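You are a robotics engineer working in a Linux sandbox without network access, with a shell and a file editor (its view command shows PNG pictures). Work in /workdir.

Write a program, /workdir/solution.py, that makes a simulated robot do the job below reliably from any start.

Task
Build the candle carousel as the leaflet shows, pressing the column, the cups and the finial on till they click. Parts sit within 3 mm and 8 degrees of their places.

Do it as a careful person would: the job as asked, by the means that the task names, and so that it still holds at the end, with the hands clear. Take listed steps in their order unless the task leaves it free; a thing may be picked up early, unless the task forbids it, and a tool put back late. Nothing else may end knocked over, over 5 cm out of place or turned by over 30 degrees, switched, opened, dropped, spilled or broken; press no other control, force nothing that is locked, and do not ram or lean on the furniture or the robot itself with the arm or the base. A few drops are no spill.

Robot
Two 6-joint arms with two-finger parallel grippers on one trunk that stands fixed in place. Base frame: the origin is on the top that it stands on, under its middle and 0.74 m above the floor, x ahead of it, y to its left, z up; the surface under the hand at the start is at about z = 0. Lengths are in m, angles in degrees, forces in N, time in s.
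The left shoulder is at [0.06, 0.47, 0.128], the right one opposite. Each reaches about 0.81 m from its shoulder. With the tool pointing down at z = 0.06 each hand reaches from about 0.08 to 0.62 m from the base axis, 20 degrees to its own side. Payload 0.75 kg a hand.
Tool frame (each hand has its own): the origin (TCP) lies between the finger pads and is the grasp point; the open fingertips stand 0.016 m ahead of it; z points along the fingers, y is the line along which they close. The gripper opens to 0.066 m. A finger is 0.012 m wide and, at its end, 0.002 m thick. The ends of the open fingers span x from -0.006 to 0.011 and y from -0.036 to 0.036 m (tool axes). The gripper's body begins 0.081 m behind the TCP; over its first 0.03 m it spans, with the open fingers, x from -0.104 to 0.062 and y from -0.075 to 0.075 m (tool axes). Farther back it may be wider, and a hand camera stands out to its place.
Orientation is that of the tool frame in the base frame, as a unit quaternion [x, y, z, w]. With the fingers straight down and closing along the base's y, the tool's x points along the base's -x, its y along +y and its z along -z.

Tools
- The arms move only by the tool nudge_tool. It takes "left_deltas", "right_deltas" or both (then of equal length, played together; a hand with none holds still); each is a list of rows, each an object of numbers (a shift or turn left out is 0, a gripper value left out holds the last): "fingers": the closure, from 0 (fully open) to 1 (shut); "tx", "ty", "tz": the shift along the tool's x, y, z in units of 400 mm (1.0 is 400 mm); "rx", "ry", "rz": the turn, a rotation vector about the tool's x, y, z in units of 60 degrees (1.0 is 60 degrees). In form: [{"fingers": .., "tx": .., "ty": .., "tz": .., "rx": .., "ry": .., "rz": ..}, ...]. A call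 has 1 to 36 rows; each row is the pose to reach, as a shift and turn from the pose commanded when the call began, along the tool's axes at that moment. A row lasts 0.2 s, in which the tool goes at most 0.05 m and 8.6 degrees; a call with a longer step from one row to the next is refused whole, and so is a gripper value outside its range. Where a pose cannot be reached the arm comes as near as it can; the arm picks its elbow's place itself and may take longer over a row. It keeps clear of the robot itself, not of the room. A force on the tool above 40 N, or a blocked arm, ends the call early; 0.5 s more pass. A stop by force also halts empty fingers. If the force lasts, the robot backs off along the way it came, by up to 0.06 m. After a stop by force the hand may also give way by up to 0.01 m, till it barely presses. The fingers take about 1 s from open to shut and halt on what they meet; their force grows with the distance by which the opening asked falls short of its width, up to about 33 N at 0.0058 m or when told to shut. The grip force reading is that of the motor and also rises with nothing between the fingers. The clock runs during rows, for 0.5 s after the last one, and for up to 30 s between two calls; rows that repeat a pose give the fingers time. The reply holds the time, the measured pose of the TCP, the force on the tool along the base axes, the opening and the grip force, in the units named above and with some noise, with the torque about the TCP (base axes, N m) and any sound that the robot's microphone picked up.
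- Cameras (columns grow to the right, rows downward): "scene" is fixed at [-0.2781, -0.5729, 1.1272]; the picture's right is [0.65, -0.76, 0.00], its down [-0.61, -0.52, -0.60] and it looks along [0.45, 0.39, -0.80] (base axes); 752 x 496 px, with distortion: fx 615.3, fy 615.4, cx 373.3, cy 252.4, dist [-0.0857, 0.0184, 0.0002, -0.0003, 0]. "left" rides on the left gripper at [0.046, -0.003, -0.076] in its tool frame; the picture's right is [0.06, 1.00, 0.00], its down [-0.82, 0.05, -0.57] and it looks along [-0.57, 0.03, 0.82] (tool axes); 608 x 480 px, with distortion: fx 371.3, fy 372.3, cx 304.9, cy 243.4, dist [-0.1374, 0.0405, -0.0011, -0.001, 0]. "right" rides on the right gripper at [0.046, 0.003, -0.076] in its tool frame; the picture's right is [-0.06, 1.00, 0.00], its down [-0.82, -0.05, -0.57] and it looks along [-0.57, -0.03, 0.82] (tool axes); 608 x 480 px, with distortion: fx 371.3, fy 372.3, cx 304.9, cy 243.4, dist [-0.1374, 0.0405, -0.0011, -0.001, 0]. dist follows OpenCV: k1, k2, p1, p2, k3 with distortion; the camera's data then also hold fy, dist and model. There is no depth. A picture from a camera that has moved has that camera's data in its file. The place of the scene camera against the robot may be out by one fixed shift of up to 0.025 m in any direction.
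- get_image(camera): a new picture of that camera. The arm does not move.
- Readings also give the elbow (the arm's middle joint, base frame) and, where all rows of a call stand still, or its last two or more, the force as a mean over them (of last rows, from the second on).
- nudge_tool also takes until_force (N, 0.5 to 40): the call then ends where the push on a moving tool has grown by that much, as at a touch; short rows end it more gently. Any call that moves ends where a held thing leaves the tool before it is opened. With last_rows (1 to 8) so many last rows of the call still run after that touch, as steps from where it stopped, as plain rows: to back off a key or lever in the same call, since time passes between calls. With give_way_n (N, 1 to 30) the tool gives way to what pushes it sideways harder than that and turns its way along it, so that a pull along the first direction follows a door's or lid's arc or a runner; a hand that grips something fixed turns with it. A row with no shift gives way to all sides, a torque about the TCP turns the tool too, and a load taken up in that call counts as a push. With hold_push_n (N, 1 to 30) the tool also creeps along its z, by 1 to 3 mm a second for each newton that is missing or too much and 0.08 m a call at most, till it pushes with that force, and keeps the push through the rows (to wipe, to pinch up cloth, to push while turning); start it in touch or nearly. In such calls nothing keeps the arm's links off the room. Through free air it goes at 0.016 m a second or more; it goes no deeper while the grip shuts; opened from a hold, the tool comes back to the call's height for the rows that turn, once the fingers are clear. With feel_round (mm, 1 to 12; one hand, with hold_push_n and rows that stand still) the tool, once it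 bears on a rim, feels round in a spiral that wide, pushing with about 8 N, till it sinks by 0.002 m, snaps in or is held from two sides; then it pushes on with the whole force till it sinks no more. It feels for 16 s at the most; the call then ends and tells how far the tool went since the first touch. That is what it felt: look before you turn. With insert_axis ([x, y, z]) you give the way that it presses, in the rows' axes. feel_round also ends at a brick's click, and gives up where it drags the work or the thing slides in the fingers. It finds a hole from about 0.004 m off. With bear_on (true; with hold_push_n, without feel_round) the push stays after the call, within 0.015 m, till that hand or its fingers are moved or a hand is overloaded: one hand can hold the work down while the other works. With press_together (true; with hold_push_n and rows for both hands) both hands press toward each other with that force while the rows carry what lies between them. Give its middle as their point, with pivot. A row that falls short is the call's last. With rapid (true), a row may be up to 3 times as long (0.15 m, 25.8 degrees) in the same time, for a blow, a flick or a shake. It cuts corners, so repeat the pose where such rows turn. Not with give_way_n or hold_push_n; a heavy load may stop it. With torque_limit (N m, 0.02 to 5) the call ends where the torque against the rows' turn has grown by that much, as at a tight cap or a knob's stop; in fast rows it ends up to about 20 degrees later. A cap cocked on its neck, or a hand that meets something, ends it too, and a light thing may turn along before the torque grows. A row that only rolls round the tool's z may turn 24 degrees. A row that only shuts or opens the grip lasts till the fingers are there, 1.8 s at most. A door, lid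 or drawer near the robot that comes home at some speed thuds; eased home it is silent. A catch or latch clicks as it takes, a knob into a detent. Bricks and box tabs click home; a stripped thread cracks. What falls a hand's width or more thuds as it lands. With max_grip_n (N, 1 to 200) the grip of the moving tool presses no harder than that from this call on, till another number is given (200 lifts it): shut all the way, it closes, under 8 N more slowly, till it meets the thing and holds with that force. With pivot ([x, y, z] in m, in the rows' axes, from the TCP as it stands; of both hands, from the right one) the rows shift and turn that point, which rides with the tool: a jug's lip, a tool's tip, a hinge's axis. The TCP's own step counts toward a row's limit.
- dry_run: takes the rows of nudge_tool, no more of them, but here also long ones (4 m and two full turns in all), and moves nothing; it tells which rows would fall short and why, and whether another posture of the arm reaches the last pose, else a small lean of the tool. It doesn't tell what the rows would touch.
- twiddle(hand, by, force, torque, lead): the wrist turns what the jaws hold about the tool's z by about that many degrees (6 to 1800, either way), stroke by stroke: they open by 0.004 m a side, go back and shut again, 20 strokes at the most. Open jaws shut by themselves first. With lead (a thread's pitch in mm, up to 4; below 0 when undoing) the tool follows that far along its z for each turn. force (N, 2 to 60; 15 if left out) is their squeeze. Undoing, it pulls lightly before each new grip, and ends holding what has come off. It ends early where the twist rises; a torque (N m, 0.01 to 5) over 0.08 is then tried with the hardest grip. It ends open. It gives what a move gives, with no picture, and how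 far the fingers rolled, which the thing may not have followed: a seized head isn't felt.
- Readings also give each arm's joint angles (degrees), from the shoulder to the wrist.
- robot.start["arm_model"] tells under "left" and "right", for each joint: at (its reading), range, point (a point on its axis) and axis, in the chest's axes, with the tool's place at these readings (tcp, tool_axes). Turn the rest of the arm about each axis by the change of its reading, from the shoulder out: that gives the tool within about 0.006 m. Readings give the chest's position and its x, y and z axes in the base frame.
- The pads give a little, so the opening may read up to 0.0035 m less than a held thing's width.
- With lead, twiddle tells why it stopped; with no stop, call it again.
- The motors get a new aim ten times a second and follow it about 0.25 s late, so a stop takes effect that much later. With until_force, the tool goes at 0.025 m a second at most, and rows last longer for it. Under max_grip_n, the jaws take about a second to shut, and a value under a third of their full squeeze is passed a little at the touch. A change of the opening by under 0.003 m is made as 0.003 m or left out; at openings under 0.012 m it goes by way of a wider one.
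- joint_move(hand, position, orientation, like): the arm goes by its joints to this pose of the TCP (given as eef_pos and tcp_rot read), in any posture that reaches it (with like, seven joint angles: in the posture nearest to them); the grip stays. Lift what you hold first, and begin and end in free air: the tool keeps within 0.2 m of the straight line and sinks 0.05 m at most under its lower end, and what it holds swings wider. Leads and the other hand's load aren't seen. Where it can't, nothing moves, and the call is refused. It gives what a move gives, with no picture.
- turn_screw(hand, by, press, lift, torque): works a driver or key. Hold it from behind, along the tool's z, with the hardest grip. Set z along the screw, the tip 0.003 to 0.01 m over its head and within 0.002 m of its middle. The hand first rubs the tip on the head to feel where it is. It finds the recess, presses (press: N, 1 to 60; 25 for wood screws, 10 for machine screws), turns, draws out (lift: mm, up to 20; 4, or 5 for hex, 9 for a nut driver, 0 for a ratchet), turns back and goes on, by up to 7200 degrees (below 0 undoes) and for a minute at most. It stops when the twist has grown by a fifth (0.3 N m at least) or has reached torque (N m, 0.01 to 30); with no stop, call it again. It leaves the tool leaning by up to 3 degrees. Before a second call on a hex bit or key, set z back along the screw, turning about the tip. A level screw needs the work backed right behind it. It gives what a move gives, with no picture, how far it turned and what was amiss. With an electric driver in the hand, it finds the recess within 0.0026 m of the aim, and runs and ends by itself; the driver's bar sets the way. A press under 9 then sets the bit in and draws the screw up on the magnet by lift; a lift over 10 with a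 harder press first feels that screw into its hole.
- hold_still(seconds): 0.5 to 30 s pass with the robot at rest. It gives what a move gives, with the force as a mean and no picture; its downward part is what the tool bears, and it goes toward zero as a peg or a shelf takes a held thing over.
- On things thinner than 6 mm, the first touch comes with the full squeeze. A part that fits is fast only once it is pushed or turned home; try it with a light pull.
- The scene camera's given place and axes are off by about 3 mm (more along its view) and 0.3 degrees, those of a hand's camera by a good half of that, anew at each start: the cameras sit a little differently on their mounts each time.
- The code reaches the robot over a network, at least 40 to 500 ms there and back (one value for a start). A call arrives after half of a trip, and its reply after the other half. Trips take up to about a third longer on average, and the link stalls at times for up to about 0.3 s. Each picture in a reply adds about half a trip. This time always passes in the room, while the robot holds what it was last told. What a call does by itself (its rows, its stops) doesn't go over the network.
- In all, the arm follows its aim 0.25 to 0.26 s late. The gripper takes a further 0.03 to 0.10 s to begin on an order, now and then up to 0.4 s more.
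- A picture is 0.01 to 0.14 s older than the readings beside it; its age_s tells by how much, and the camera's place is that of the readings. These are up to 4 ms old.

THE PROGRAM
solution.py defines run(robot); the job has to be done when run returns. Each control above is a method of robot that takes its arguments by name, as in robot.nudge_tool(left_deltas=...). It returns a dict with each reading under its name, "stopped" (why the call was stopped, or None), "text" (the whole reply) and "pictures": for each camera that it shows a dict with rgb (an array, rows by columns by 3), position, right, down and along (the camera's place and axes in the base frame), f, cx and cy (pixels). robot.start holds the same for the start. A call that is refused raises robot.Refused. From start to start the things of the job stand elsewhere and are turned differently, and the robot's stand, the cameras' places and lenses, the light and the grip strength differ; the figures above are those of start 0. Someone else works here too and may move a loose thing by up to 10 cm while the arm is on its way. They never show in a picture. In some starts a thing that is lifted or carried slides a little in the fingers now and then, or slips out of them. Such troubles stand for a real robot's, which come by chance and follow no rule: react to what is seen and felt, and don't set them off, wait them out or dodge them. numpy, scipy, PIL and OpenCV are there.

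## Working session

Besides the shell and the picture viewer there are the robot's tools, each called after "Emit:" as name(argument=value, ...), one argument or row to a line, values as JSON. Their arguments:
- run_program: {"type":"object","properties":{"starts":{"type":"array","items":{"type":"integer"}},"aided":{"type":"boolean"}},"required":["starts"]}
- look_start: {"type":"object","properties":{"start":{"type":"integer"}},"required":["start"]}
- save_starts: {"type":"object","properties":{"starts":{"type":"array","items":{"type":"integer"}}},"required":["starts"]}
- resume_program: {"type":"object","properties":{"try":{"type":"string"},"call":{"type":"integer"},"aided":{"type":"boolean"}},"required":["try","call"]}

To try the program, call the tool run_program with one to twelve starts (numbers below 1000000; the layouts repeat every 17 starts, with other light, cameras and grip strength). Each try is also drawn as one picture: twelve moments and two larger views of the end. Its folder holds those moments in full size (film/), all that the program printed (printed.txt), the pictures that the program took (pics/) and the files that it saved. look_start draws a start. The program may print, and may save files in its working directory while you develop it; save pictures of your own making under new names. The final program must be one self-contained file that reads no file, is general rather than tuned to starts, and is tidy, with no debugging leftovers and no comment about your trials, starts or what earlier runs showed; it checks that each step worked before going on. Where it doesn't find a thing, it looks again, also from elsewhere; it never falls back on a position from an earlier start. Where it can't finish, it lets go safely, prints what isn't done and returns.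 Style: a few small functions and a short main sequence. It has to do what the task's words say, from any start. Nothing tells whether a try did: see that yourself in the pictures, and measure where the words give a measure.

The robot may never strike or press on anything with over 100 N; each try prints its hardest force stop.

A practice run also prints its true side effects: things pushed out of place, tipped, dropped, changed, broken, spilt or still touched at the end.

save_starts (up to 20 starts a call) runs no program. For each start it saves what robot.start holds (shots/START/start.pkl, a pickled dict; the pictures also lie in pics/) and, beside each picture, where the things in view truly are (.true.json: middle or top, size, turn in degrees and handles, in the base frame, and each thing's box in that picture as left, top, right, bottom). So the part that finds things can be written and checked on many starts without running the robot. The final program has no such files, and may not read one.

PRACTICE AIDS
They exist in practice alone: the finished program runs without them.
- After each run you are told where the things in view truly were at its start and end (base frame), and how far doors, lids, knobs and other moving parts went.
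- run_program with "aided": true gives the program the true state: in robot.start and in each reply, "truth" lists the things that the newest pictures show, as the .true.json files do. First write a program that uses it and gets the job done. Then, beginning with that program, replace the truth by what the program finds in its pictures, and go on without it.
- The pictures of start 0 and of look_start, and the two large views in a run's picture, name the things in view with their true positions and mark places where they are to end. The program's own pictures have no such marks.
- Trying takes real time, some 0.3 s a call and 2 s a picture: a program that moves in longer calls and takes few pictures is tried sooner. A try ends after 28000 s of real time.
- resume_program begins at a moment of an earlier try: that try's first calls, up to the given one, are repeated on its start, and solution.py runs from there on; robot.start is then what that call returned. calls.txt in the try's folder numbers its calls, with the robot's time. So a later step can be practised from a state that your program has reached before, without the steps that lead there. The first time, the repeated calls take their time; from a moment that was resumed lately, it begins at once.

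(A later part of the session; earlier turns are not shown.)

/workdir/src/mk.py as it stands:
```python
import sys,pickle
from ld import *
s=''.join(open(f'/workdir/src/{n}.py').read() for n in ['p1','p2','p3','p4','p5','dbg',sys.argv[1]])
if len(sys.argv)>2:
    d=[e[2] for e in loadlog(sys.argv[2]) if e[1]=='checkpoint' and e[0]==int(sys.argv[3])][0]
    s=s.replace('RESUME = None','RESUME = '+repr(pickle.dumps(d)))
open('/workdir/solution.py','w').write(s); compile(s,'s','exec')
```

```bash
cd /workdir/src; cat p5.py; cat t8.py
```

```text
# ------------------------------------------------------------ the workshop

STOCK = {COLUMN: 1, CUP: 5, CANDLE: 5, HUB: 1, VANE: 6, FINIAL: 1}
BOARD_EDGES, LEAFLET = (-0.122, 0.2), 0.213     # along x from the star's place on the board


class Part:
    """A part or the seat for one; with a host, it moves along with that."""

    def __init__(self, kind, offset, host=None):
        self.kind, self.offset, self.host = kind, offset, host

    @property
    def pose(self):
        return self.host.pose @ self.offset if self.host else self.offset

    @pose.setter
    def pose(self, pose):
        self.offset = inv(self.host.pose) @ pose if self.host else pose

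    def middle(self):
        return apply(self.pose, [self.kind.middle])[0]

    def pieces(self):
        return [apply(self.pose, piece) for piece in self.kind.pieces + self.kind.bright]


def levelled(kind, pose):
    """The same pose of a round part with its y axis level."""
    return pose if kind.period else shift(*pose[:3, 3]) @ turn("z", heading(pose[:, 2])) @ turn("y", tilt(pose))


def racks_under(parts):
    """The racks that hold the rows of standing candles and vanes."""
    standing = [part for part in parts if part.kind in (CANDLE, VANE) and tilt(part.pose) < 20]
    racks = []
    for one, other in itertools.combinations(standing, 2):
        along = (other.pose - one.pose)[:2, 3]
        if one.kind is other.kind and norm(along) < 0.07:
            corners = box((-24, norm(along) / MM + 24), (-24, 24), (0, 40))
            racks.append(apply(shift(*one.pose[:2, 3]) @ turn("z", heading(along)), corners))
    return racks


class Workshop:
    """The two arms and all that is known of the things on the table."""

    def __init__(self, robot):
        self.arms = [Arm(robot, "left"), Arm(robot, "right")]
        self.loose, self.built, self.racks, self.kit, self.busy = [], [], [], np.array([0.26, 0]), None

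    def relief(self, without=(), floor=BOARD):
        pieces = [piece for part in self.loose + self.built if part not in without for piece in part.pieces()]
        return Relief(pieces + self.racks, floor, self.kit[0] + LEAFLET)

    def use(self, arm):
        """Parks the other arm, so that only one at a time is over the work."""
        if self.busy not in (arm, None):
            travel(self.busy, self.relief(), PARKED)
        self.busy = arm

    def prepare(self):
        high = self.relief(floor=0.11)
        for arm in self.arms:
            travel(arm, high, PARKED)
        self.star = Part(STAR, calibrate(self.arms, high))
        self.built, self.kit = [self.star], self.star.pose[:2, 3]
        self.search(list(STOCK))
        self.racks = racks_under(self.loose)

    def missing(self, kind):
        return STOCK.get(kind, 1) - sum(part.kind is kind for part in self.loose + self.built)

    def search(self, kinds, near=None):
        """Looks over the table, from other sides if need be, till no part of these kinds is missing."""
        spots = [np.array([x, self.kit[1] + y, 0.03]) for y in (0.07, 0.2, 0.33, -0.07, -0.2, -0.33, -0.44)
                 for x in self.kit[0] + np.array([-0.09, 0.11])]
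        if near is not None:
            spots = sorted(spots + [near], key=lambda spot: norm(spot - near))
        views, found, known = [], {kind: [] for kind in kinds}, list(self.loose)
        for skip, spot in itertools.product(range(3), spots):
            arm = self.arms[int(spot[1] < 0)]
            self.use(arm)
            try:
                views.append(look_at(arm, self.relief(floor=0.11), spot + [0.02 * skip, 0.04 * (skip % 2), 0], 0.3, skip))
            except Setback:
                continue
            self.loose = list(known)
            for kind in kinds:
                found[kind] += sightings(views[-1], kind)
                for pose in confirmed(views, kind, found[kind]):
                    part = Part(kind, levelled(kind, pose))
                    if self.missing(kind) and part.middle()[0] < self.kit[0] + LEAFLET + 0.02 and all(
                            norm(part.middle() - other.middle()) > 0.02 for other in self.loose + self.built):
                        self.loose.append(part)
            if len(views) > 1 and not any(self.missing(kind) for kind in kinds):
                return


# ---------------------------------------------------------------- handling

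@dataclass
class Handling:
    """How a kind of part is taken and fitted; lengths in metres."""
    heights: tuple      # places along its axis where the pads may take it
    pad: float          # how far ahead of the tool's origin that place lies
    width: float        # its thickness there
    leans: tuple        # angles between the fingers and its axis, the best first
    entry: float        # how far it sinks from the first touch to its seat
    clicks: bool = False


UPRIGHT_LEANS = (0, -15, 15, -30, 30, -45, 45)
HANDLING = {
    COLUMN: Handling((0.1, 0.085, 0.115, 0.07), 0.01, 0.018, (-60, -52, -68, -45, -76, -85), 0.014, True),
    CUP: Handling((0.024,), 0.009, 0.0206, UPRIGHT_LEANS, 0.008, True),
    CANDLE: Handling((0.05,), 0.008, 0.014, UPRIGHT_LEANS, 0.0155),
    HUB: Handling((0.028,), 0.009, 0.018, UPRIGHT_LEANS, 0.025),
    VANE: Handling((0.02,), 0.011, 0.011, UPRIGHT_LEANS, 0.016),
    FINIAL: Handling((0.0185,), 0.01, 0.022, (45, 55, -45, 35, -55, 65, -35, -65), 0.008, True),
}
PAD_X, SLACK, STAND_OFF, LIFT = 0.0028, 0.014, 0.055, 0.04


def grips(kind):
    """Tool poses in a part's frame, by height and lean, then by turns that look the same, then by the others."""
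    how = HANDLING[kind]
    spins = np.arange(0, 360, 90 if kind is VANE else 15).reshape(int(360 / (kind.period or 15)), -1)
    tools = [shift(z=height) @ pointing_down(spins, lean) @ shift(-PAD_X, 0, -how.pad)
             for height in how.heights for lean in how.leans]
    ranks = [0.15 * height + 0.1 * lean for height in range(len(how.heights)) for lean in range(len(how.leans))]
    return np.array(tools), np.array(ranks)[:, None]


def awkwardness(arm, relief, kind, tools):
    """What it costs to take or leave a part with each of these tool poses; infinite if it cannot be done."""
    shape, tools, opening = tools.shape[:-2], tools.reshape(-1, 4, 4), HANDLING[kind].width + SLACK
    joints = arm.solve(tools)
    usable, room = abs(tools[:, 2, 1]) < 0.3, np.full(joints.shape, np.inf)
    for poses in (tools, tools @ shift(z=-0.02), tools @ shift(z=-STAND_OFF), shift(z=LIFT) @ tools):
        angles = arm.solve(poses)
        usable[usable] = relief.admits(arm, angles[usable], opening, TIGHT)
        usable &= abs(angles - joints).max(1) < 40
        room = np.fmin(room, np.minimum(angles - JOINT_RANGE[0], JOINT_RANGE[1] - angles))
    costs = (np.maximum(0, 1 - room / [10, 10, 18, 60, 20, 15]) ** 2).sum(1) + 6 * abs(tools[:, 2, 1])
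    for margin in (4 * MM, 8 * MM):
        costs[usable] += 0.5 * ~relief.admits(arm, arm.solve(shift(z=margin) @ tools[usable]), opening, margin)
    return np.where(usable, costs, np.inf).reshape(shape)


def floor_under(part):
    return min(BOARD, apply(part.pose, part.kind.corners)[:, 2].min())


def grip_costs(shop, part):
    """The awkwardness of every grip on a part, for both arms."""
    relief, tools = shop.relief([part], floor_under(part)), part.pose @ grips(part.kind)[0]
    return np.array([awkwardness(arm, relief, part.kind, tools) for arm in shop.arms])


def best_move(kind, taking, leaving):
    """The cost, arm number and grip of the handiest way to bring a part from one place to another."""
    tools, ranks = grips(kind)
    costs = taking + (leaving.min(2) + ranks)[:, :, None]
    best = np.unravel_index(costs.argmin(), costs.shape)
    return costs[best], best[0], tools[best[1:]]


def resting_places(shop, part):
    """Free places on the board or the table where a part could be laid down to be taken anew."""
    relief, places = shop.relief([part], 0), []
    rests = [pose for pose in resting_poses(part.kind)][:36 if part.kind.rests[0][0] else 1][::3]
    for x, y, rest in itertools.product(np.arange(0.13, 0.5, 0.03), np.arange(-0.3, 0.31, 0.05), rests):
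        points = apply(shift(x, y) @ rest, part.kind.corners[::5])
        span = points[:, 0] - shop.kit[0]
        on_board = span.min() > BOARD_EDGES[0] + 0.01 and span.max() < BOARD_EDGES[1] - 0.01
        if (on_board or span.max() < BOARD_EDGES[0] - 0.01) and relief.under(points, 2 * ROOMY).max() < 0.005:
            places.append(Part(part.kind, levelled(part.kind, shift(x, y, BOARD * on_board) @ rest)))
    return sorted(places, key=lambda place: norm(place.middle()[:2] - [0.15, 0]))


def next_move(shop, seats):
    """Picks a loose part, where it goes, the arm and the grip; by way of another place if it cannot go directly."""
    kind = seats[0].kind
    parts = [part for part in shop.loose if part.kind is kind]
    if not parts:
        raise Setback(f"no {kind.name} is to be seen")
    taking, leaving = [grip_costs(shop, part) for part in parts], [grip_costs(shop, seat) for seat in seats]
    moves = [[best_move(kind, one, other) for other in leaving] for one in taking]
    costs = np.minimum([[move[0] for move in row] for row in moves], 99)
    for p, s in sorted(zip(*linear_sum_assignment(costs)), key=lambda pair: -costs[pair]):
        if costs[p, s] < 4:
            return parts[p], seats[s], *moves[p][s][1:]
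        options = [(costs[p, s] - 2, seats[s], moves[p][s])] if costs[p, s] < 99 else []
        for place in seats if kind in (CANDLE, VANE) else resting_places(shop, parts[p])[:80]:
            between = grip_costs(shop, place)
            first, second = best_move(kind, taking[p], between), best_move(kind, between, leaving[s])
            if first[0] + second[0] < 99 and place is not seats[s]:
                options.append((first[0] + second[0], place if place not in seats else Part(kind, place.offset, place.host), first))
            if len(options) > 8:
                break
        if options:
            _, place, move = min(options, key=lambda option: option[0])
            return parts[p], place, *move[1:]
    raise Setback(f"no hand can bring a {kind.name} to its seat")


def open_wide(arm, relief, joints):
    """Opens the fingers as far as there is room, for a better view."""
    for opening in (0.066, 0.054, 0.044):
        if relief.admits(arm, joints, opening, 3 * TIGHT)[0]:
            return arm.set_opening(opening)


def refit(shop, part, views, spread=FAMILIAR):
    """Updates a loose part's pose from close by, or looks for it if it is gone."""
    pose, share, shown = fit_pose(views, part.kind, part.pose, spread, reaches=(14, 9, 5, 3, 2, 2))
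    say("refit", part.kind.name, f"{share:.2f} {shown:.2f}", (pose - part.pose)[:3, 3] / MM, show(pose), draw=(views[-1], part.kind, pose))
    if share < 0.55:
        shop.loose.remove(part)
        raise Setback(f"a {part.kind.name} is not where it was")
    part.pose = pose


def nearest_grip(part, tool, grip):
    """The tool pose for a grip, turned about a round part's axis to lie nearest to the given one."""
    tools = part.pose @ turn("z", np.arange(0, 360, part.kind.period or 1)) @ grip
    return tools[norm(rotation_vector(inv(tool) @ tools), axis=1).argmin()]


def squared(kind, held):
    """The pose in the hand that a part takes when the pads close on it."""
    pad = np.array([PAD_X, 0, HANDLING[kind].pad])
    height = apply(inv(held), [pad])[0, 2]
    axis = held[:3, 2]
    swing = np.cross(axis, axis * [1, 0, 1] / norm(axis[::2]))
    centre = apply(held, [[0, 0, height]])[0]
    held = shift(*centre * [1, 0, 1]) @ motion(np.r_[0, 0, 0, np.degrees(swing)]) @ shift(*-centre) @ held
    return held @ turn("z", wrap(heading(held[1, :2]), 90)) if kind is VANE else held


def check_hold(arm, kind, held):
    """Measures how a part lies in the hand; gives that pose and the picture with the part masked."""
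    if arm.read("opening") < HANDLING[kind].width - 6 * MM:
        raise Setback(f"the {kind.name} is not in the hand")
    view = arm.look()
    tool = view.pose @ inv(arm.lens())
    frame = np.eye(4)
    frame[:3] = np.c_[np.cross([0, 1, 0], held[:3, 2]), [0, 1, 0], held[:3, 2], [PAD_X, 0, HANDLING[kind].pad]]
    frame[:3, :3] = Rotation.from_matrix(frame[:3, :3]).as_matrix()
    pose, share, shown = fit_pose([view], kind, tool @ held, (1.5, 0.7, 1.5, 0.7, 3, 2 * bool(kind.period)), tool @ frame,
                                  reaches=(16, 10, 6, 4, 3, 2))
    change = inv(held) @ inv(tool) @ pose
    say("hold", kind.name, f"{share:.2f} {shown:.2f} open {arm.read('opening')}", (inv(tool) @ pose - held)[:3, 3] / MM, rotation_vector(inv(tool) @ pose @ inv(held)), draw=(view, kind, pose))
    for piece in kind.pieces:
        view.hide(apply(pose, piece), 4)
    return inv(tool) @ pose, view


def take(shop, arm, part, grip):
    """Picks a loose part up; gives its pose in the hand."""
    kind, relief, tool = part.kind, shop.relief([part], floor_under(part)), part.pose @ grip
    opening, above = HANDLING[kind].width + SLACK, arm.solve(tool @ shift(z=-STAND_OFF))
    arm.set_opening(opening)
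    travel(arm, shop.relief(), above)
    open_wide(arm, relief, above)
    views = [arm.look()]
    refit(shop, part, views)
    tool = nearest_grip(part, tool, grip)
    arm.set_opening(opening)
    arm.glide(tool @ shift(z=-0.02))
    views.append(arm.look())
    refit(shop, part, views[-2:])
    tool = nearest_grip(part, tool, grip)
    arm.settle(tool @ shift(z=-0.015), within=1.5 * MM)
    arm.glide(tool @ shift(z=-0.002), 0.25)
    arm.settle(tool, within=0.8 * MM)
    say("grasp err", (inv(tool) @ arm.tool())[:3, 3] / MM)
    arm.set_opening(0)
    held = squared(kind, inv(arm.tool()) @ part.pose)
    say("closed", arm.read("opening"), arm.read("finger_force"), (inv(tool) @ arm.tool())[:3, 3] / MM)
    shop.loose.remove(part)
    arm.glide(shift(z=LIFT) @ tool, 0.25)
    return held


def best_spin(shop, arm, seat, held):
    """The seat's pose, turned about its axis as far as the part allows to suit the arm."""
    poses = seat.pose @ turn("z", np.arange(0, 360, seat.kind.period or 5))
    costs = awkwardness(arm, shop.relief(floor=floor_under(seat)), seat.kind, poses @ inv(held))
    if np.isinf(costs.min()):
        raise Setback(f"the {seat.kind.name} cannot be set down as it is held")
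    return inv(seat.pose) @ poses[costs.argmin()]


def spy_on_host(shop, arm, seat, tool, view, load):
    """Moves to where the camera sees the seat past the held part, and takes a picture."""
    offsets = np.array(list(itertools.product((0, -20, -40, -60), (0, 30, -30, 60, -60, 90, -90), (0, -30, -60, -90)))) * MM
    tools = np.array([tool @ shift(*offset) for offset in offsets])
    rim = apply(seat.pose, np.r_[ring(0.022, 0, 12), ring(0.008, HANDLING[seat.kind].entry, 12)])
    seen = []
    for camera in tools @ arm.lens():
        view.pose = camera
        seen.append(view.shows(view.project(rim)).mean())
    relief, joints = shop.relief(), arm.solve(tools)
    merit = np.where(relief.admits(arm, joints, arm.read("opening"), ROOMY, load), seen - 2 * norm(offsets, axis=1), -9)
    say("spy", offsets[merit.argmax()] / MM, seen[merit.argmax()], merit.max())
    if merit.max() == -9:
        raise Setback(f"the seat of the {seat.kind.name} cannot be looked at")
    travel(arm, relief, joints[merit.argmax()], load)


def refit_host(shop, host, view):
    spread = {STAR: (3, 3, 1, 0.1, 0.1, 2), CUP: (3, 3, 1, 1, 1, 0), COLUMN: (3, 3, 1, 1, 1, 0), HUB: (4, 4, 2, 3, 3, 10)}
    pose, share, shown = fit_pose([view], host.kind, host.pose, spread[host.kind], reaches=(16, 10, 6, 4, 3, 2, 2), mark_weight=5)
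    say("host", host.kind.name, f"{share:.2f} {shown:.2f}", (pose - host.pose)[:3, 3] / MM, show(pose), draw=(view, host.kind, pose))
    if share < 0.4:
        raise Setback(f"the {host.kind.name} is not where it was")
    host.pose = pose


def insert(arm, kind, seat_pose, held):
    """Lowers the held part into its seat and presses it home."""
    how, low = HANDLING[kind], kind.corners[:, 2].min()

    def tool_at(height):
        return seat_pose @ shift(z=height) @ inv(held)

    def tip():
        return apply(held, [[0, 0, low]])[0]

    def gap():
        return apply(inv(seat_pose) @ arm.tool(), [tip()])[0] - [0, 0, low]

    arm.glide(tool_at(how.entry + 6 * MM), 0.25)
    held, _ = check_hold(arm, kind, held)
    n = STATE['n']
    arm.settle(tool_at(how.entry + 2.5 * MM), tip())
    say("hover", gap() / MM, STATE['n'] - n, arm.joints())
    for height in np.arange(how.entry - 1.5 * MM, -3 * MM, -3 * MM):
        arm.correct(tool_at(height), tip(), free=False)
        say(f"  down {height / MM:.1f}", gap() / MM, arm.read("wrist_force"))
        if gap()[2] > height + 4 * MM:
            break
    for force in (3, 6, 10, 15, 20, 25, 30) if how.clicks else (2, 4):
        arm.push(tool_at(gap()[2] - 1 * MM), tip(), force)
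        say(f"  push {force}", gap() / MM, arm.read("wrist_force"), arm.read("moment"), rotation_vector(arm.tool() @ inv(tool_at(0))))
        if "click" in arm.reply["text"]:
            break
    arm.send(arm.ideal_aim(arm.joints()), 0.3)
    say("  eased", gap() / MM, arm.read("wrist_force"))


def let_go(shop, arm, kind):
    arm.set_opening(HANDLING[kind].width + SLACK)
    arm.glide(arm.tool() @ shift(z=-STAND_OFF), 0.3)


def fit(shop, arm, seat, held):
    """Carries the held part to a seat, puts it in and lets go."""
    kind, how = seat.kind, HANDLING[seat.kind]
    held, view = check_hold(arm, kind, held)
    spin, load = best_spin(shop, arm, seat, held), apply(held, skin(kind.pieces, 6 * MM))
    if seat.host:
        spy_on_host(shop, arm, seat, shift(z=LIFT) @ seat.pose @ spin @ inv(held), view, load)
        held, view = check_hold(arm, kind, held)
        refit_host(shop, seat.host, view)
    travel(arm, shop.relief(floor=floor_under(seat)), arm.solve(shift(z=LIFT) @ seat.pose @ spin @ inv(held)), load)
    if seat.host:
        insert(arm, kind, seat.pose @ spin, held)
    else:
        tool = seat.pose @ spin @ inv(held)
        arm.glide(shift(z=4 * MM) @ tool, 0.25)
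        arm.push(tool, np.zeros(3), 0)
    let_go(shop, arm, kind)
    open_wide(arm, shop.relief(), arm.joints())
    view = arm.look()
    pose, share, shown = fit_pose([view], kind, seat.pose, FAMILIAR, reaches=(14, 9, 5, 3, 2, 2))
    say("placed", kind.name, f"{share:.2f} {shown:.2f}", (inv(seat.pose) @ pose)[:3, 3] / MM, rotation_vector(inv(seat.pose) @ pose), draw=(view, kind, pose))
    return pose


def fill(shop, seats):
    """Does one step of the leaflet."""
    while seats:
        part, seat, number, grip = next_move(shop, seats)
        arm = shop.arms[number]
        say("MOVE", part.kind.name, arm.side, "from", show(part.pose), "to", show(seat.pose), seat in seats, "lean", round(np.degrees(np.arctan2(-grip[2, 0], -grip[2, 2]))))
        shop.use(arm)
        pose = fit(shop, arm, seat, take(shop, arm, part, grip))
        if seat in seats:
            seats.remove(seat)
            shop.built.append(seat)
        else:
            shop.loose.append(Part(part.kind, levelled(part.kind, pose)))
        checkpoint(shop)


def leaflet_steps(star):
    column = Part(COLUMN, shift(z=0.022), star)
    cups = [Part(CUP, shift(*top[:2], 0.022), star) for top in PIN_TOPS[1:]]
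    hub = Part(HUB, shift(z=0.155), column)
    return [[column], cups, [Part(CANDLE, shift(z=0.0135), cup) for cup in cups], [hub],
            [Part(VANE, hole, hub) for hole in HUB_HOLES], [Part(FINIAL, shift(z=0.034), hub)]]
from ld import *
import time,os
os.chdir('/tmp')
m=lib('p1','p2','p3','p4','p5','dbg'); m.say=lambda *a,**k:None
F={**pickle.load(open('/tmp/found0.pkl','rb')),**pickle.load(open('/tmp/found1.pkl','rb'))}
class R: start=pickle.load(open('/workdir/shots/0/start.pkl','rb'))
for r in [RUNS[int(a)] for a in sys.argv[1:]]:
    shop=m.Workshop(R); s=F[r,'star base'][0]; shop.star=m.Part(m.STAR,m.shift(*s[:2,3],.012)); shop.built=[shop.star]; shop.kit=s[:2,3]
    shop.loose=[m.Part(k,m.levelled(k,p)) for k in m.STOCK for p in F[r,k.name]]; shop.racks=m.racks_under(shop.loose); print(r,s[:2,3])
    for seats in m.leaflet_steps(shop.star):
        line=seats[0].kind.name; t=time.time()
        while seats:
            try: part,seat,a,g=m.next_move(shop,seats)
            except m.Setback as e: line+=' !'+str(e); shop.built+=seats; break
            c=m.best_move(part.kind,m.grip_costs(shop,part),m.grip_costs(shop,seat))[0]
            shop.loose.remove(part); line+=f" {'LR'[a]}{np.degrees(np.arctan2(-g[2,0],-g[2,2])):.0f}({c:.1f})"
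            if seat in seats: seats.remove(seat); shop.built.append(seat)
            else: shop.loose.append(m.Part(part.kind,seat.pose)); line+='*'+str((seat.middle()[:2]*1000).round())
        print('  ',line,round(time.time()-t),'s')
```

View /workdir/start0/pics/000_scene.png

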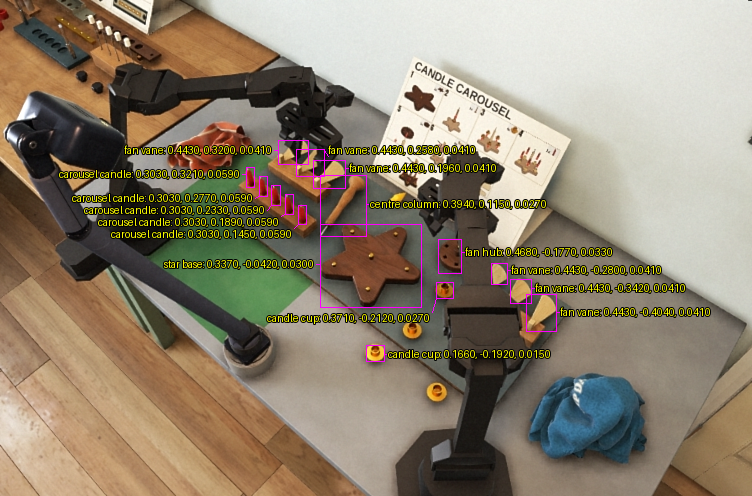

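```bash
cd /workdir/src; python mk.py x3 && wc -l ../solution.py; ls ../runs
```

```text
1224 ../solution.py
002_start0
003_start1
003_start2
004_start0
005_start1
006_start1
007_start1
008_start103
009_start206
009_start224
009_start242
009_start260
009_start278
009_start296
009_start314
009_start332
```

Emit:
run_program(
  starts=[0,1,2,3],
  aided=true,
)

```text
start 0: the program ran to its end; ended at 620 s after 390 calls; force stops 0; side effects: carousel candle is still touched; picture: runs/010_start0/film.png
truly, at the start (base frame, m): star base middle [0.337, -0.042, 0.03], turned -90.0 degrees; carousel candle middle [0.303, 0.321, 0.059], turned -90.0 degrees; carousel candle middle [0.303, 0.277, 0.059], turned -90.0 degrees; carousel candle middle [0.303, 0.233, 0.059], turned -90.0 degrees; carousel candle middle [0.303, 0.189, 0.059], turned -90.0 degrees; carousel candle middle [0.303, 0.145, 0.059], turned -90.0 degrees; fan hub middle [0.468, -0.177, 0.033], turned -90.0 degrees; fan vane middle [0.443, 0.32, 0.041], turned 0.0 degrees; fan vane middle [0.443, 0.258, 0.041], turned 0.0 degrees; fan vane middle [0.443, 0.196, 0.041], turned 0.0 degrees; fan vane middle [0.443, -0.28, 0.041], turned 0.0 degrees; fan vane middle [0.443, -0.342, 0.041], turned 0.0 degrees; fan vane middle [0.443, -0.404, 0.041], turned 0.0 degrees; centre column middle [0.394, 0.115, 0.027], turned -168.0 degrees; candle cup middle [0.166, -0.192, 0.015], turned 157.0 degrees; candle cup middle [0.371, -0.212, 0.027], turned 55.0 degrees
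truly, at the end (base frame, m): star base middle [0.337, -0.042, 0.03], turned -90.0 degrees; carousel candle middle [0.303, 0.321, 0.059], turned -90.0 degrees; carousel candle middle [0.303, 0.277, 0.059], turned -90.0 degrees; carousel candle middle [0.303, 0.233, 0.059], turned -90.0 degrees; carousel candle middle [0.303, 0.189, 0.059], turned -90.0 degrees; carousel candle middle [0.302, 0.146, 0.059], turned -90.0 degrees; fan hub middle [0.468, -0.177, 0.033], turned -90.0 degrees; fan vane middle [0.443, 0.32, 0.041], turned 0.0 degrees; fan vane middle [0.443, 0.258, 0.041], turned 0.0 degrees; fan vane middle [0.443, 0.196, 0.041], turned 0.0 degrees; fan vane middle [0.443, -0.28, 0.041], turned 0.0 degrees; fan vane middle [0.443, -0.342, 0.041], turned 0.0 degrees; fan vane middle [0.443, -0.404, 0.041], turned 0.0 degrees; centre column middle [0.327, -0.042, 0.124], turned 40.0 degrees; candle cup middle [0.354, 0.038, 0.049], turned -126.0 degrees; candle cup middle [0.353, -0.122, 0.049], turned 37.0 degrees

start 1: the program ran to its end; ended at 319 s after 168 calls; force stops 0; side effects: none; picture: runs/010_start1/film.png
truly, at the start (base frame, m): star base middle [0.337, 0.008, 0.03], turned -90.0 degrees; carousel candle middle [0.303, 0.371, 0.059], turned -90.0 degrees; carousel candle middle [0.303, 0.327, 0.059], turned -90.0 degrees; carousel candle middle [0.303, 0.283, 0.059], turned -90.0 degrees; carousel candle middle [0.303, 0.239, 0.059], turned -90.0 degrees; carousel candle middle [0.303, 0.195, 0.059], turned -90.0 degrees; fan hub middle [0.468, -0.127, 0.033], turned -90.0 degrees; fan vane middle [0.443, 0.37, 0.041], turned 0.0 degrees; fan vane middle [0.443, 0.308, 0.041], turned 0.0 degrees; fan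 vane middle [0.443, 0.246, 0.041], turned 0.0 degrees; fan vane middle [0.443, -0.23, 0.041], turned 0.0 degrees; fan vane middle [0.443, -0.292, 0.041], turned 0.0 degrees; fan vane middle [0.443, -0.354, 0.041], turned 0.0 degrees; centre column middle [0.43, 0.163, 0.027], turned -169.0 degrees; candle cup middle [0.176, -0.21, 0.015], turned 82.0 degrees; candle cup middle [0.34, -0.145, 0.027], turned -49.0 degrees
truly, at the end (base frame, m): star base middle [0.337, 0.008, 0.03], turned -90.0 degrees; carousel candle middle [0.303, 0.371, 0.059], turned -90.0 degrees; carousel candle middle [0.303, 0.327, 0.059], turned -90.0 degrees; carousel candle middle [0.303, 0.283, 0.059], turned -90.0 degrees; carousel candle middle [0.303, 0.239, 0.059], turned -90.0 degrees; carousel candle middle [0.303, 0.195, 0.059], turned -90.0 degrees; fan hub middle [0.468, -0.127, 0.033], turned -90.0 degrees; fan vane middle [0.443, 0.37, 0.041], turned 0.0 degrees; fan vane middle [0.443, 0.308, 0.041], turned 0.0 degrees; fan vane middle [0.443, -0.23, 0.041], turned 0.0 degrees; fan vane middle [0.443, -0.292, 0.041], turned 0.0 degrees; fan vane middle [0.443, -0.354, 0.041], turned 0.0 degrees; centre column middle [0.328, 0.008, 0.124], turned 38.0 degrees; candle cup middle [0.337, -0.157, 0.027], turned -36.0 degrees; candle cup middle [0.292, -0.215, 0.027], turned -43.0 degrees; candle cup middle [0.323, -0.385, 0.027], turned -36.0 degrees

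start 2: the program ran to its end; ended at 699 s after 444 calls; force stops 0; side effects: carousel candle is still touched; picture: runs/010_start2/film.png
truly, at the start (base frame, m): star base middle [0.337, -0.042, 0.03], turned -90.0 degrees; carousel candle middle [0.303, 0.321, 0.059], turned -90.0 degrees; carousel candle middle [0.303, 0.277, 0.059], turned -90.0 degrees; carousel candle middle [0.303, 0.233, 0.059], turned -90.0 degrees; carousel candle middle [0.303, 0.189, 0.059], turned -90.0 degrees; carousel candle middle [0.303, 0.145, 0.059], turned -90.0 degrees; fan hub middle [0.468, -0.177, 0.033], turned -90.0 degrees; fan vane middle [0.443, 0.32, 0.041], turned 0.0 degrees; fan vane middle [0.443, 0.258, 0.041], turned 0.0 degrees; fan vane middle [0.443, 0.196, 0.041], turned 0.0 degrees; fan vane middle [0.443, -0.28, 0.041], turned 0.0 degrees; fan vane middle [0.443, -0.342, 0.041], turned 0.0 degrees; fan vane middle [0.443, -0.404, 0.041], turned 0.0 degrees; centre column middle [0.481, 0.14, 0.027], turned 65.0 degrees; candle cup middle [0.267, -0.249, 0.027], turned 56.0 degrees; candle cup middle [0.346, -0.205, 0.027], turned -139.0 degrees
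truly, at the end (base frame, m): star base middle [0.337, -0.042, 0.03], turned -90.0 degrees; carousel candle middle [0.251, 0.006, 0.137], turned 43.0 degrees; carousel candle middle [0.329, -0.092, 0.054], turned 77.0 degrees; fan hub middle [0.468, -0.177, 0.033], turned -90.0 degrees; fan vane middle [0.443, 0.32, 0.041], turned 0.0 degrees; fan vane middle [0.443, 0.258, 0.041], turned 0.0 degrees; fan vane middle [0.443, 0.196, 0.041], turned 0.0 degrees; fan vane middle [0.443, -0.28, 0.041], turned 0.0 degrees; fan vane middle [0.443, -0.342, 0.041], turned 0.0 degrees; fan vane middle [0.443, -0.404, 0.041], turned 0.0 degrees; centre column middle [0.328, -0.042, 0.124], turned 43.0 degrees; candle cup middle [0.26, 0.007, 0.049], turned 34.0 degrees; candle cup middle [0.259, -0.097, 0.053], turned -121.0 degrees; candle cup middle [0.353, 0.038, 0.049], turned 125.0 degrees; candle cup middle [0.355, -0.122, 0.049], turned -8.0 degrees; candle cup middle [0.412, -0.041, 0.049], turned -160.0 degrees

start 3: the program ran to its end; ended at 406 s after 217 calls; force stops 0; side effects: none; picture: runs/010_start3/film.png
truly, at the start (base frame, m): star base middle [0.287, -0.092, 0.03], turned -90.0 degrees; carousel candle middle [0.253, 0.271, 0.059], turned -90.0 degrees; carousel candle middle [0.253, 0.227, 0.059], turned -90.0 degrees; carousel candle middle [0.253, 0.183, 0.059], turned -90.0 degrees; carousel candle middle [0.253, 0.139, 0.059], turned -90.0 degrees; carousel candle middle [0.253, 0.095, 0.059], turned -90.0 degrees; fan hub middle [0.418, -0.227, 0.033], turned -90.0 degrees; fan vane middle [0.393, 0.27, 0.041], turned 0.0 degrees; fan vane middle [0.393, 0.208, 0.041], turned 0.0 degrees; fan vane middle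 [0.393, 0.146, 0.041], turned 0.0 degrees; fan vane middle [0.393, -0.33, 0.041], turned 0.0 degrees; fan vane middle [0.393, -0.392, 0.041], turned 0.0 degrees; fan vane middle [0.393, -0.454, 0.041], turned 0.0 degrees; centre column middle [0.372, 0.051, 0.027], turned -28.0 degrees; candle cup middle [0.192, -0.277, 0.027], turned -25.0 degrees; candle cup middle [0.28, -0.279, 0.027], turned 92.0 degrees
truly, at the end (base frame, m): star base middle [0.287, -0.092, 0.03], turned -90.0 degrees; carousel candle middle [0.253, 0.271, 0.059], turned -90.0 degrees; carousel candle middle [0.253, 0.227, 0.059], turned -90.0 degrees; carousel candle middle [0.253, 0.183, 0.059], turned -90.0 degrees; carousel candle middle [0.253, 0.139, 0.059], turned -90.0 degrees; carousel candle middle [0.253, 0.095, 0.059], turned -90.0 degrees; fan hub middle [0.418, -0.227, 0.033], turned -90.0 degrees; fan vane middle [0.393, 0.27, 0.041], turned 0.0 degrees; fan vane middle [0.393, 0.208, 0.041], turned 0.0 degrees; fan vane middle [0.393, 0.146, 0.041], turned 0.0 degrees; fan vane middle [0.393, -0.33, 0.041], turned 0.0 degrees; fan vane middle [0.393, -0.392, 0.041], turned 0.0 degrees; fan vane middle [0.393, -0.454, 0.041], turned 0.0 degrees; centre column middle [0.278, -0.092, 0.124], turned 43.0 degrees; candle cup middle [0.192, -0.277, 0.027], turned -25.0 degrees; candle cup middle [0.28, -0.279, 0.027], turned 92.0 degrees
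```

```bash
cd /workdir/runs; cut -c1-230 010_start0/say.txt | head -150
```

```text
[107 241s] [329.7 -39.6  12. ] t0.0@0 y0.3 {'column': 0, 'cup': 0, 'candle': 0, 'hub': 0, 'vane': 0, 'finial': 0}
[107 241s] checkpoint
[107 241s] MOVE column left from [483.  137.7  34.6] t94.3@-167 y12.6 to [329.7 -39.6  34. ] t0.0@0 y0.3 True lean -68
[112 253s] refit column 1.00 0.51 [ 0.1 -0.3 -0. ] [483.1 137.4  34.6] t94.6@-167 y6.1
[115 256s] refit column 0.99 0.44 [-0.7 -0.3  0.4] [482.4 137.1  35. ] t94.6@-167 y29.4
[117 258s] grasp err [ 0.1  0.2 -1.2]
[118 260s] closed 0.0168 32.9 [-0.9 -0.9 -1.2]
[120 262s] hold column 1.00 0.13 open 0.0168 [-0.3  0.6  0.2] [ 0.  -0.2  0.1]
[120 262s] spy [-60.  90. -90.] 0.75 0.4685750544105942
[123 268s] hold column 0.98 0.13 open 0.0168 [ 0.1 -0.  -0.2] [-0.  -0.4 -0. ]
[123 268s] host star base 0.91 0.37 [ 0.2 -0.3  0.4] [329.9 -39.9  12.4] t0.0@-116 y0.2
[126 272s] hold column 0.98 0.13 open 0.0168 [-0.   0.  -0.1] [-0.  -0.1 -0. ]
[131 278s] hover [ 0.1  0.2 17. ] 5 [42.3 50.9 49.7 67.4 91.5 78.7]
[132 278s]   down 12.5 [ 0.2  0.1 12. ] [-5.1, 4.8, 0.6]
[133 280s]   down 9.5 [ 0.1  0.5 10. ] [-5.2, 4.3, 1.3]
[134 281s]   down 6.5 [0.4 0.9 8.7] [-0.1, -1.1, 1.2]
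[135 282s]   down 3.5 [0.2 1.2 4.8] [0.5, -0.8, 0.0]
[136 283s]   down 0.5 [0.8 1.5 2.8] [2.9, -2.1, 4.5]
[137 284s]   down -2.5 [2.3 1.3 2.4] [3.3, -3.8, 6.1]
[138 285s]   push 3 [0.7 0.9 2.7] [-5.0, 2.8, 6.6] [-0.13, 0.04, 0.05] [-0.6 -0.1 -0.1]
[139 286s]   push 6 [0.7 1.  2.5] [1.2, -1.6, 10.0] [-0.05, 0.04, -0.06] [-0.6 -0.  -0.1]
[140 287s] NOTE nudge_tool  ['heard: snap']
[140 287s]   push 10 [1.6 0.2 1.3] [-4.2, 1.2, 12.8] [-0.15, 0.13, 0.08] [-0.4 -0.1 -0.3]
[141 288s]   push 15 [1.9 0.3 1.2] [-4.8, 3.2, 18.6] [-0.18, 0.22, 0.09] [-0.5  0.1 -0.6]
[142 289s]   push 20 [1.9 0.3 1.2] [-4.0, 3.3, 24.1] [-0.15, 0.25, 0.08] [-0.5  0.1 -0.6]
[143 290s]   push 25 [1.9 0.3 1.1] [2.0, -2.6, 29.1] [-0.23, 0.3, -0.07] [-0.5  0.1 -0.6]
[144 291s]   push 30 [1.7 0.3 1.1] [4.9, -5.1, 33.8] [-0.29, 0.43, 0.02] [-0.5  0.  -0.6]
[145 293s]   eased [1.9 0.2 1.3] [0.6, 1.5, 0.1]
[149 299s] placed column 0.91 0.52 [0.4 0.3 1.5] [ 1.  -1.3 -0.1]
[149 299s] checkpoint
[149 299s] MOVE cup left from [ 168.7 -190.8    0.2] t0.3@152 y152.4 to [355.5  40.1  34.4] t0.0@-116 y0.2 True lean -30
[154 310s] refit cup 0.97 0.99 [ 0.2 -0.2  1.2] [ 168.9 -191.     1.4] t0.3@105 y152.1
[157 313s] refit cup 0.97 0.96 [-0.   0.1  0.1] [ 168.8 -190.9    1.5] t0.2@142 y151.3
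[160 317s] grasp err [ 0.4 -0.6  0.2]
[161 318s] closed 0.0182 33.5 [ 0.2 -0.7  0.8]
[163 320s] hold cup 1.00 0.55 open 0.0182 [0.8 0.6 1. ] [0.1 0.3 0.1]
[163 320s] spy [-40.  30. -30.] 1.0 0.883380962103094
[168 334s] hold cup 0.97 0.55 open 0.0182 [-0.1  0.1 -0.1] [-0.2 -0.1 -0.1]
[168 334s] host star base 0.77 0.34 [-0.2 -0.1 -0.2] [329.7 -40.   12.2] t0.0@-93 y0.4
[171 337s] hold cup 0.99 0.55 open 0.0182 [-0.1  0.1 -0. ] [-0.1 -0.2 -0.1]
[181 348s] hover [-0.8 -1.3  9.5] 10 [  63.2   21.2   95.8  -28.7   42.4 -122. ]
[182 349s]   down 6.5 [0.8 0.1 8.1] [-1.4, 2.0, 2.2]
[183 350s]   down 3.5 [0.7 0.2 7.6] [-2.5, 3.1, 4.7]
[184 351s]   push 3 [0.4 0.1 7.5] [1.8, -1.2, 3.3] [-0.19, -0.16, -0.04] [-0.3 -0.2  0.1]
[185 352s]   push 6 [0.4 0.3 7.2] [1.2, 0.6, 6.1] [-0.18, -0.13, -0.01] [-0.3 -0.2  0. ]
[186 354s]   push 10 [0.8 0.2 5.9] [0.4, -0.1, 10.8] [-0.18, -0.15, -0.04] [-0.2 -0.   0.1]
[187 354s]   push 15 [ 0.8 -0.   4.8] [2.4, -0.4, 14.6] [-0.2, -0.23, -0.05] [-0.2  0.1  0.2]
[188 356s] NOTE nudge_tool  ['heard: snap']
[188 356s]   push 20 [0.9 0.  0.9] [2.8, -3.3, 19.5] [-0.01, -0.09, -0.01] [-0.1  0.1  0.2]
[189 357s]   push 25 [1.  0.2 0.6] [2.9, -1.2, 26.7] [0.01, -0.05, 0.03] [-0.3  0.2  0.3]
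[190 358s]   push 30 [ 1.1  0.3 -0.7] [3.4, -3.1, 30.5] [-0.14, -0.2, 0.06] [-0.7  0.2  0.4]
[191 359s]   eased [ 1.   0.2 -0.4] [0.1, 1.0, -0.8]
[195 364s] placed cup 0.98 0.99 [0.1 0.7 1.3] [-0.2 -0.1 -1. ]
[195 364s] checkpoint
[195 364s] MOVE cup right from [ 182.6 -337.8    0. ] t0.4@-158 y-158.4 to [413.7 -39.4  34.2] t0.0@-93 y0.4 True lean -15
[202 380s] refit cup 0.95 0.99 [ 0.  -0.3  1. ] [ 182.6 -338.2    1.1] t0.1@-12 y-158.2
[205 382s] refit cup 0.92 1.00 [ 0.2 -0.4 -1. ] [ 182.7 -338.5    0.1] t0.4@107 y-157.4
[210 388s] grasp err [ 0.1  0.3 -0.4]
[211 390s] closed 0.0182 33.4 [ 0.5  0.3 -0.3]
[213 391s] hold cup 0.70 0.59 open 0.0182 [ 0.9 -0.  -0.4] [-0.1  2.3 -0. ]
[213 391s] spy [-20. -60.   0.] 1.0 0.8735088935932649
[215 395s] hold cup 0.85 0.59 open 0.0182 [-0.3  0.   0.1] [-0.2 -1.9 -0. ]
[215 395s] host star base 0.91 0.22 [ 0.1  0.2 -0.5] [329.7 -39.8  11.7] t0.0@-110 y0.5
[218 398s] hold cup 0.87 0.59 open 0.0182 [-0.   0.  -0.1] [-0.  -0.1 -0. ]
[221 402s] hover [-0.  -0.1  9.6] 3 [44.8 43.8 52.6 14.9 82.1 93.2]
[222 403s]   down 6.5 [ 0.2 -0.4  7.9] [1.7, 1.2, 6.5]
[223 404s]   down 3.5 [ 0.1 -0.4  7.5] [1.6, -0.8, 7.7]
[224 405s]   down 0.5 [ 0.1 -0.4  7.5] [-0.4, -0.4, 8.4]
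[225 406s]   push 3 [ 0.2 -0.3  7.4] [-3.1, -1.9, 3.5] [0.16, -0.03, -0.07] [ 0.5  0.1 -0.2]
[226 407s]   push 6 [-0.1 -0.1  7. ] [-0.9, 0.7, 9.0] [0.04, 0.09, -0.02] [ 0.4 -0.2 -0. ]
[227 408s]   push 10 [ 0.  -0.2  6.3] [-3.6, -2.0, 12.3] [0.14, 0.05, -0.04] [ 0.2 -0.1  0.1]
[228 409s]   push 15 [-0.1 -0.4  5.3] [-4.1, -1.6, 17.2] [0.15, 0.06, -0.05] [-0.1  0.1  0.2]
[229 410s] NOTE nudge_tool  ['heard: snap']
[229 410s]   push 20 [-0.2 -0.2  1.1] [1.7, 2.7, 21.3] [0.12, 0.08, -0.06] [-0.1  0.1  0.2]
[230 411s]   push 25 [-0.5 -0.2 -0.4] [1.0, 2.0, 28.2] [0.12, 0.05, -0.04] [-0.1 -0.1  0.2]
[231 412s]   push 30 [-0.5 -0.2 -0.5] [0.5, 2.2, 32.8] [0.12, 0.04, -0.06] [-0.  -0.1  0.2]
[232 414s]   eased [-0.1 -0.4 -0.6] [-1.8, -0.9, -1.1]
[236 419s] placed cup 0.98 0.99 [-0.1 -0.5  1.7] [ 0.  -0.1 -0.1]
[236 419s] checkpoint
[236 419s] MOVE cup right from [ 331.  -382.1   12.8] t0.9@174 y173.6 to [261.3   8.9  33.8] t0.0@-110 y0.5 True lean 0
[242 433s] refit cup 0.98 0.99 [ 0.1 -0.1  0.8] [ 331.1 -382.2   13.7] t0.3@73 y173.4
[245 436s] refit cup 0.98 1.00 [-0.   0.  -0.8] [ 331.1 -382.2   12.9] t0.4@114 y172.5
[248 440s] grasp err [0.4 0.  0.2]
[249 441s] closed 0.0186 32.7 [-0.   0.4  1.1]
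[251 443s] hold cup 0.97 0.67 open 0.0186 [ 2.5 -0.2  0.5] [-0.  0.  0.]
[251 443s] spy [-20.  30.   0.] 0.9583333333333334 0.8862223078240536
[255 453s] hold cup 0.84 0.67 open 0.0186 [-0.1 -0.1  0.1] [ 0.3 -0.4 -0. ]
[255 453s] host star base 0.75 0.29 [-0.   0.1  0.4] [329.7 -39.7  12.1] t0.0@125 y0.3
[258 457s] hold cup 0.77 0.67 open 0.0186 [-0.   0.1  0.1] [-0. -0. -0.]
[260 459s] hover [-0.   0.3 10.8] 2 [66.6 36.4 64.4 -0.1 78.7 65.4]
[261 460s]   down 6.5 [ 0.4 -0.5  7.4] [-0.6, 0.6, 3.0]
[262 461s]   down 3.5 [ 0.3 -0.4  6.4] [-1.1, -2.5, 5.1]
[263 462s]   down 0.5 [ 0.3 -0.4  5.9] [-1.9, -4.7, 7.3]
[264 463s]   push 3 [ 0.4 -0.7  5.8] [-1.6, -3.2, 6.7] [0.08, 0.01, -0.03] [0.1 0.1 0. ]
[265 464s]   push 6 [ 0.4 -0.6  5.1] [-1.6, -2.5, 8.9] [0.09, 0.02, 0.0] [0.1 0.1 0. ]
[266 466s]   push 10 [ 0.5 -0.5  4.6] [-0.3, 0.3, 13.8] [-0.02, 0.04, -0.02] [ 0.1  0.2 -0.1]
[267 467s]   push 15 [ 0.4 -0.7  3.4] [-0.6, -0.1, 19.3] [-0.07, 0.15, 0.01] [ 0.2  0.2 -0.1]
[268 468s] NOTE nudge_tool  ['heard: snap']
[268 468s]   push 20 [ 0.3 -0.8 -0.5] [0.8, 2.4, 22.8] [-0.06, 0.15, 0.02] [-0.   0.3 -0.1]
[269 469s]   push 25 [ 0.6 -1.  -2. ] [0.0, 1.2, 27.4] [-0.17, 0.11, -0.03] [0.3 0.2 0. ]
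[270 470s]   push 30 [ 0.6 -1.  -2. ] [-0.3, 0.2, 32.8] [-0.2, 0.16, -0.03] [0.3 0.2 0. ]
[271 471s]   eased [ 0.3 -0.6 -2. ] [2.0, 5.9, 0.7]
[275 477s] placed cup 0.94 0.99 [-0.1 -0.1  0.8] [ 0.7  0.  -0.9]
[275 477s] checkpoint
[275 477s] MOVE cup right from [ 252.9 -218.5   12.2] t0.4@157 y157.2 to [262.  -89.4  34.1] t0.0@125 y0.3 True lean 0
[281 489s] refit cup 1.00 0.99 [0.2 0.2 0.8] [ 253.1 -218.3   13. ] t0.0@27 y157.7
[284 492s] refit cup 0.96 1.00 [-0.   0.  -0.4] [ 253.  -218.3   12.6] t0.1@109 y159.0
[288 497s] grasp err [ 0.3  0.3 -0.5]
[289 498s] closed 0.0182 33.3 [-0.2  0.3 -0.5]
[291 500s] hold cup 0.86 0.66 open 0.0182 [ 2.5 -0.   0.4] [-0.2 -0.3 -0. ]
[291 500s] spy [-20.  30.   0.] 0.9583333333333334 0.8862223078240536
[293 503s] hold cup 0.96 0.66 open 0.0182 [ 0.1 -0.1  0.1] [0.2 0.3 0. ]
[293 503s] host star base 0.92 0.05 [-0.4 -0.2 -0.4] [329.3 -39.9  11.7] t0.0@174 y0.2
[296 506s] hold cup 0.91 0.67 open 0.0182 [0.1 0.  0. ] [-0.   0.2 -0. ]
[300 511s] hover [0.1 0.1 9.8] 4 [  62.6   18.1   94.8   -0.5   67.2 -151.8]
[301 512s]   down 6.5 [-0.8  0.5  7.7] [-0.2, -2.4, 1.9]
[302 513s]   down 3.5 [-1.   0.6  6.8] [-0.2, -3.1, 6.2]
[303 514s]   down 0.5 [-1.1  0.6  6.4] [0.1, -3.4, 9.6]
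[304 515s]   push 3 [-1.1  0.5  5.9] [1.8, -0.2, 10.7] [-0.14, -0.14, -0.01] [ 0.1 -0.3  0.2]
[305 516s]   push 6 [-0.8  0.6  5.2] [2.4, -0.6, 12.6] [-0.08, -0.17, -0.06] [ 0.1 -0.3  0.2]
[306 518s]   push 10 [-0.6  0.7  4.9] [2.0, -1.1, 12.8] [0.09, -0.19, -0.07] [ 0.1 -0.3  0.3]
[307 519s]   push 15 [-0.8  1.1  4. ] [2.6, 1.6, 18.2] [0.08, -0.19, -0.03] [ 0.3 -0.4  0.4]
[308 520s] NOTE nudge_tool  ['heard: snap']
[308 520s]   push 20 [-0.2  1.2  0.9] [2.9, 1.4, 21.7] [-0.01, -0.12, -0.07] [ 0.  -0.1  0.3]
[309 521s]   push 25 [-0.4  1.2 -1.6] [2.4, 2.5, 23.3] [0.01, -0.11, -0.09] [ 0.  -0.1  0.3]
[310 522s]   push 30 [-0.9  1.2 -2.7] [2.7, 1.6, 32.4] [-0.01, -0.07, 0.02] [ 0.3 -0.2  0.4]
[311 523s]   eased [-0.8  0.7 -2.8] [-0.8, 0.1, -2.5]
[315 528s] placed cup 0.96 0.99 [-0.1  0.3  1.3] [ 1.1 -1.2 -0.9]
[315 528s] checkpoint
[315 528s] MOVE cup right from [ 373.9 -209.9   12.7] t0.1@88 y87.8 to [ 355.5 -119.7   33.7] t0.0@174 y0.2 True lean 0
[320 538s] refit cup 0.96 0.99 [ 0.2 -0.1  0.4] [ 374.1 -210.    13.1] t0.4@149 y88.5
[323 541s] refit cup 0.95 1.00 [ 0.2 -0.2 -0.2] [ 374.4 -210.1   12.9] t1.0@137 y88.5
[328 546s] grasp err [-0.5  0.2  0.9]
[329 548s] closed 0.0186 33.2 [ 0.6 -0.2  1.1]
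[331 550s] hold cup 0.87 0.65 open 0.0186 [ 1.2 -0.2  0.7] [ 0.1 -0.6  0. ]
[331 550s] spy [-20.   0. -30.] 0.9583333333333334 0.8862223078240536
[333 552s] hold cup 0.93 0.65 open 0.0186 [-0.   0.  -0.4] [-0.2 -0.6 -0. ]
[333 552s] host star base 0.80 0.46 [ 0.3 -0.2 -0. ] [329.6 -40.1  11.7] t0.0@-162 y0.2
[336 555s] hold cup 0.94 0.65 open 0.0186 [ 0.1  0.  -0.1] [-0.   0.1 -0. ]
[345 565s] hover [-0.3 -0.2 10.1] 9 [ 50.2  25.   84.2  -0.9  71.5 -18.6]
[346 566s]   down 6.5 [ 0.  -0.9  7.6] [3.4, 2.4, 3.1]
[347 567s]   down 3.5 [ 0.  -0.9  7.2] [-2.0, -3.4, 4.3]
[348 568s]   down 0.5 [-0.1 -0.9  7.1] [0.0, -2.3, 8.6]
[349 569s]   push 3 [-0.3 -0.9  7. ] [-0.4, -0.2, 6.5] [0.07, -0.07, 0.09] [ 0.6 -0.4 -0. ]
[350 570s]   push 6 [-0.3 -0.9  6.8] [0.4, -2.1, 10.3] [0.09, -0.09, 0.01] [ 0.3 -0.2 -0.1]
[351 571s]   push 10 [-0.3 -1.   6. ] [2.7, 0.7, 14.0] [-0.07, 0.0, 0.02] [ 0.4 -0.3 -0.3]
[352 572s]   push 15 [-0.4 -1.   5. ] [3.7, 1.5, 17.2] [-0.09, -0.02, -0.03] [ 0.4 -0.3 -0.3]
[353 574s] NOTE nudge_tool  ['heard: snap']
[353 574s]   push 20 [-0.6 -1.   1.4] [4.0, 2.6, 19.0] [-0.05, -0.08, 0.08] [ 0.1 -0.2 -0.4]
[354 575s]   push 25 [-1.4 -1.1 -0.8] [2.2, 0.0, 27.7] [-0.14, -0.06, 0.05] [ 0.  -0.  -0.4]
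```

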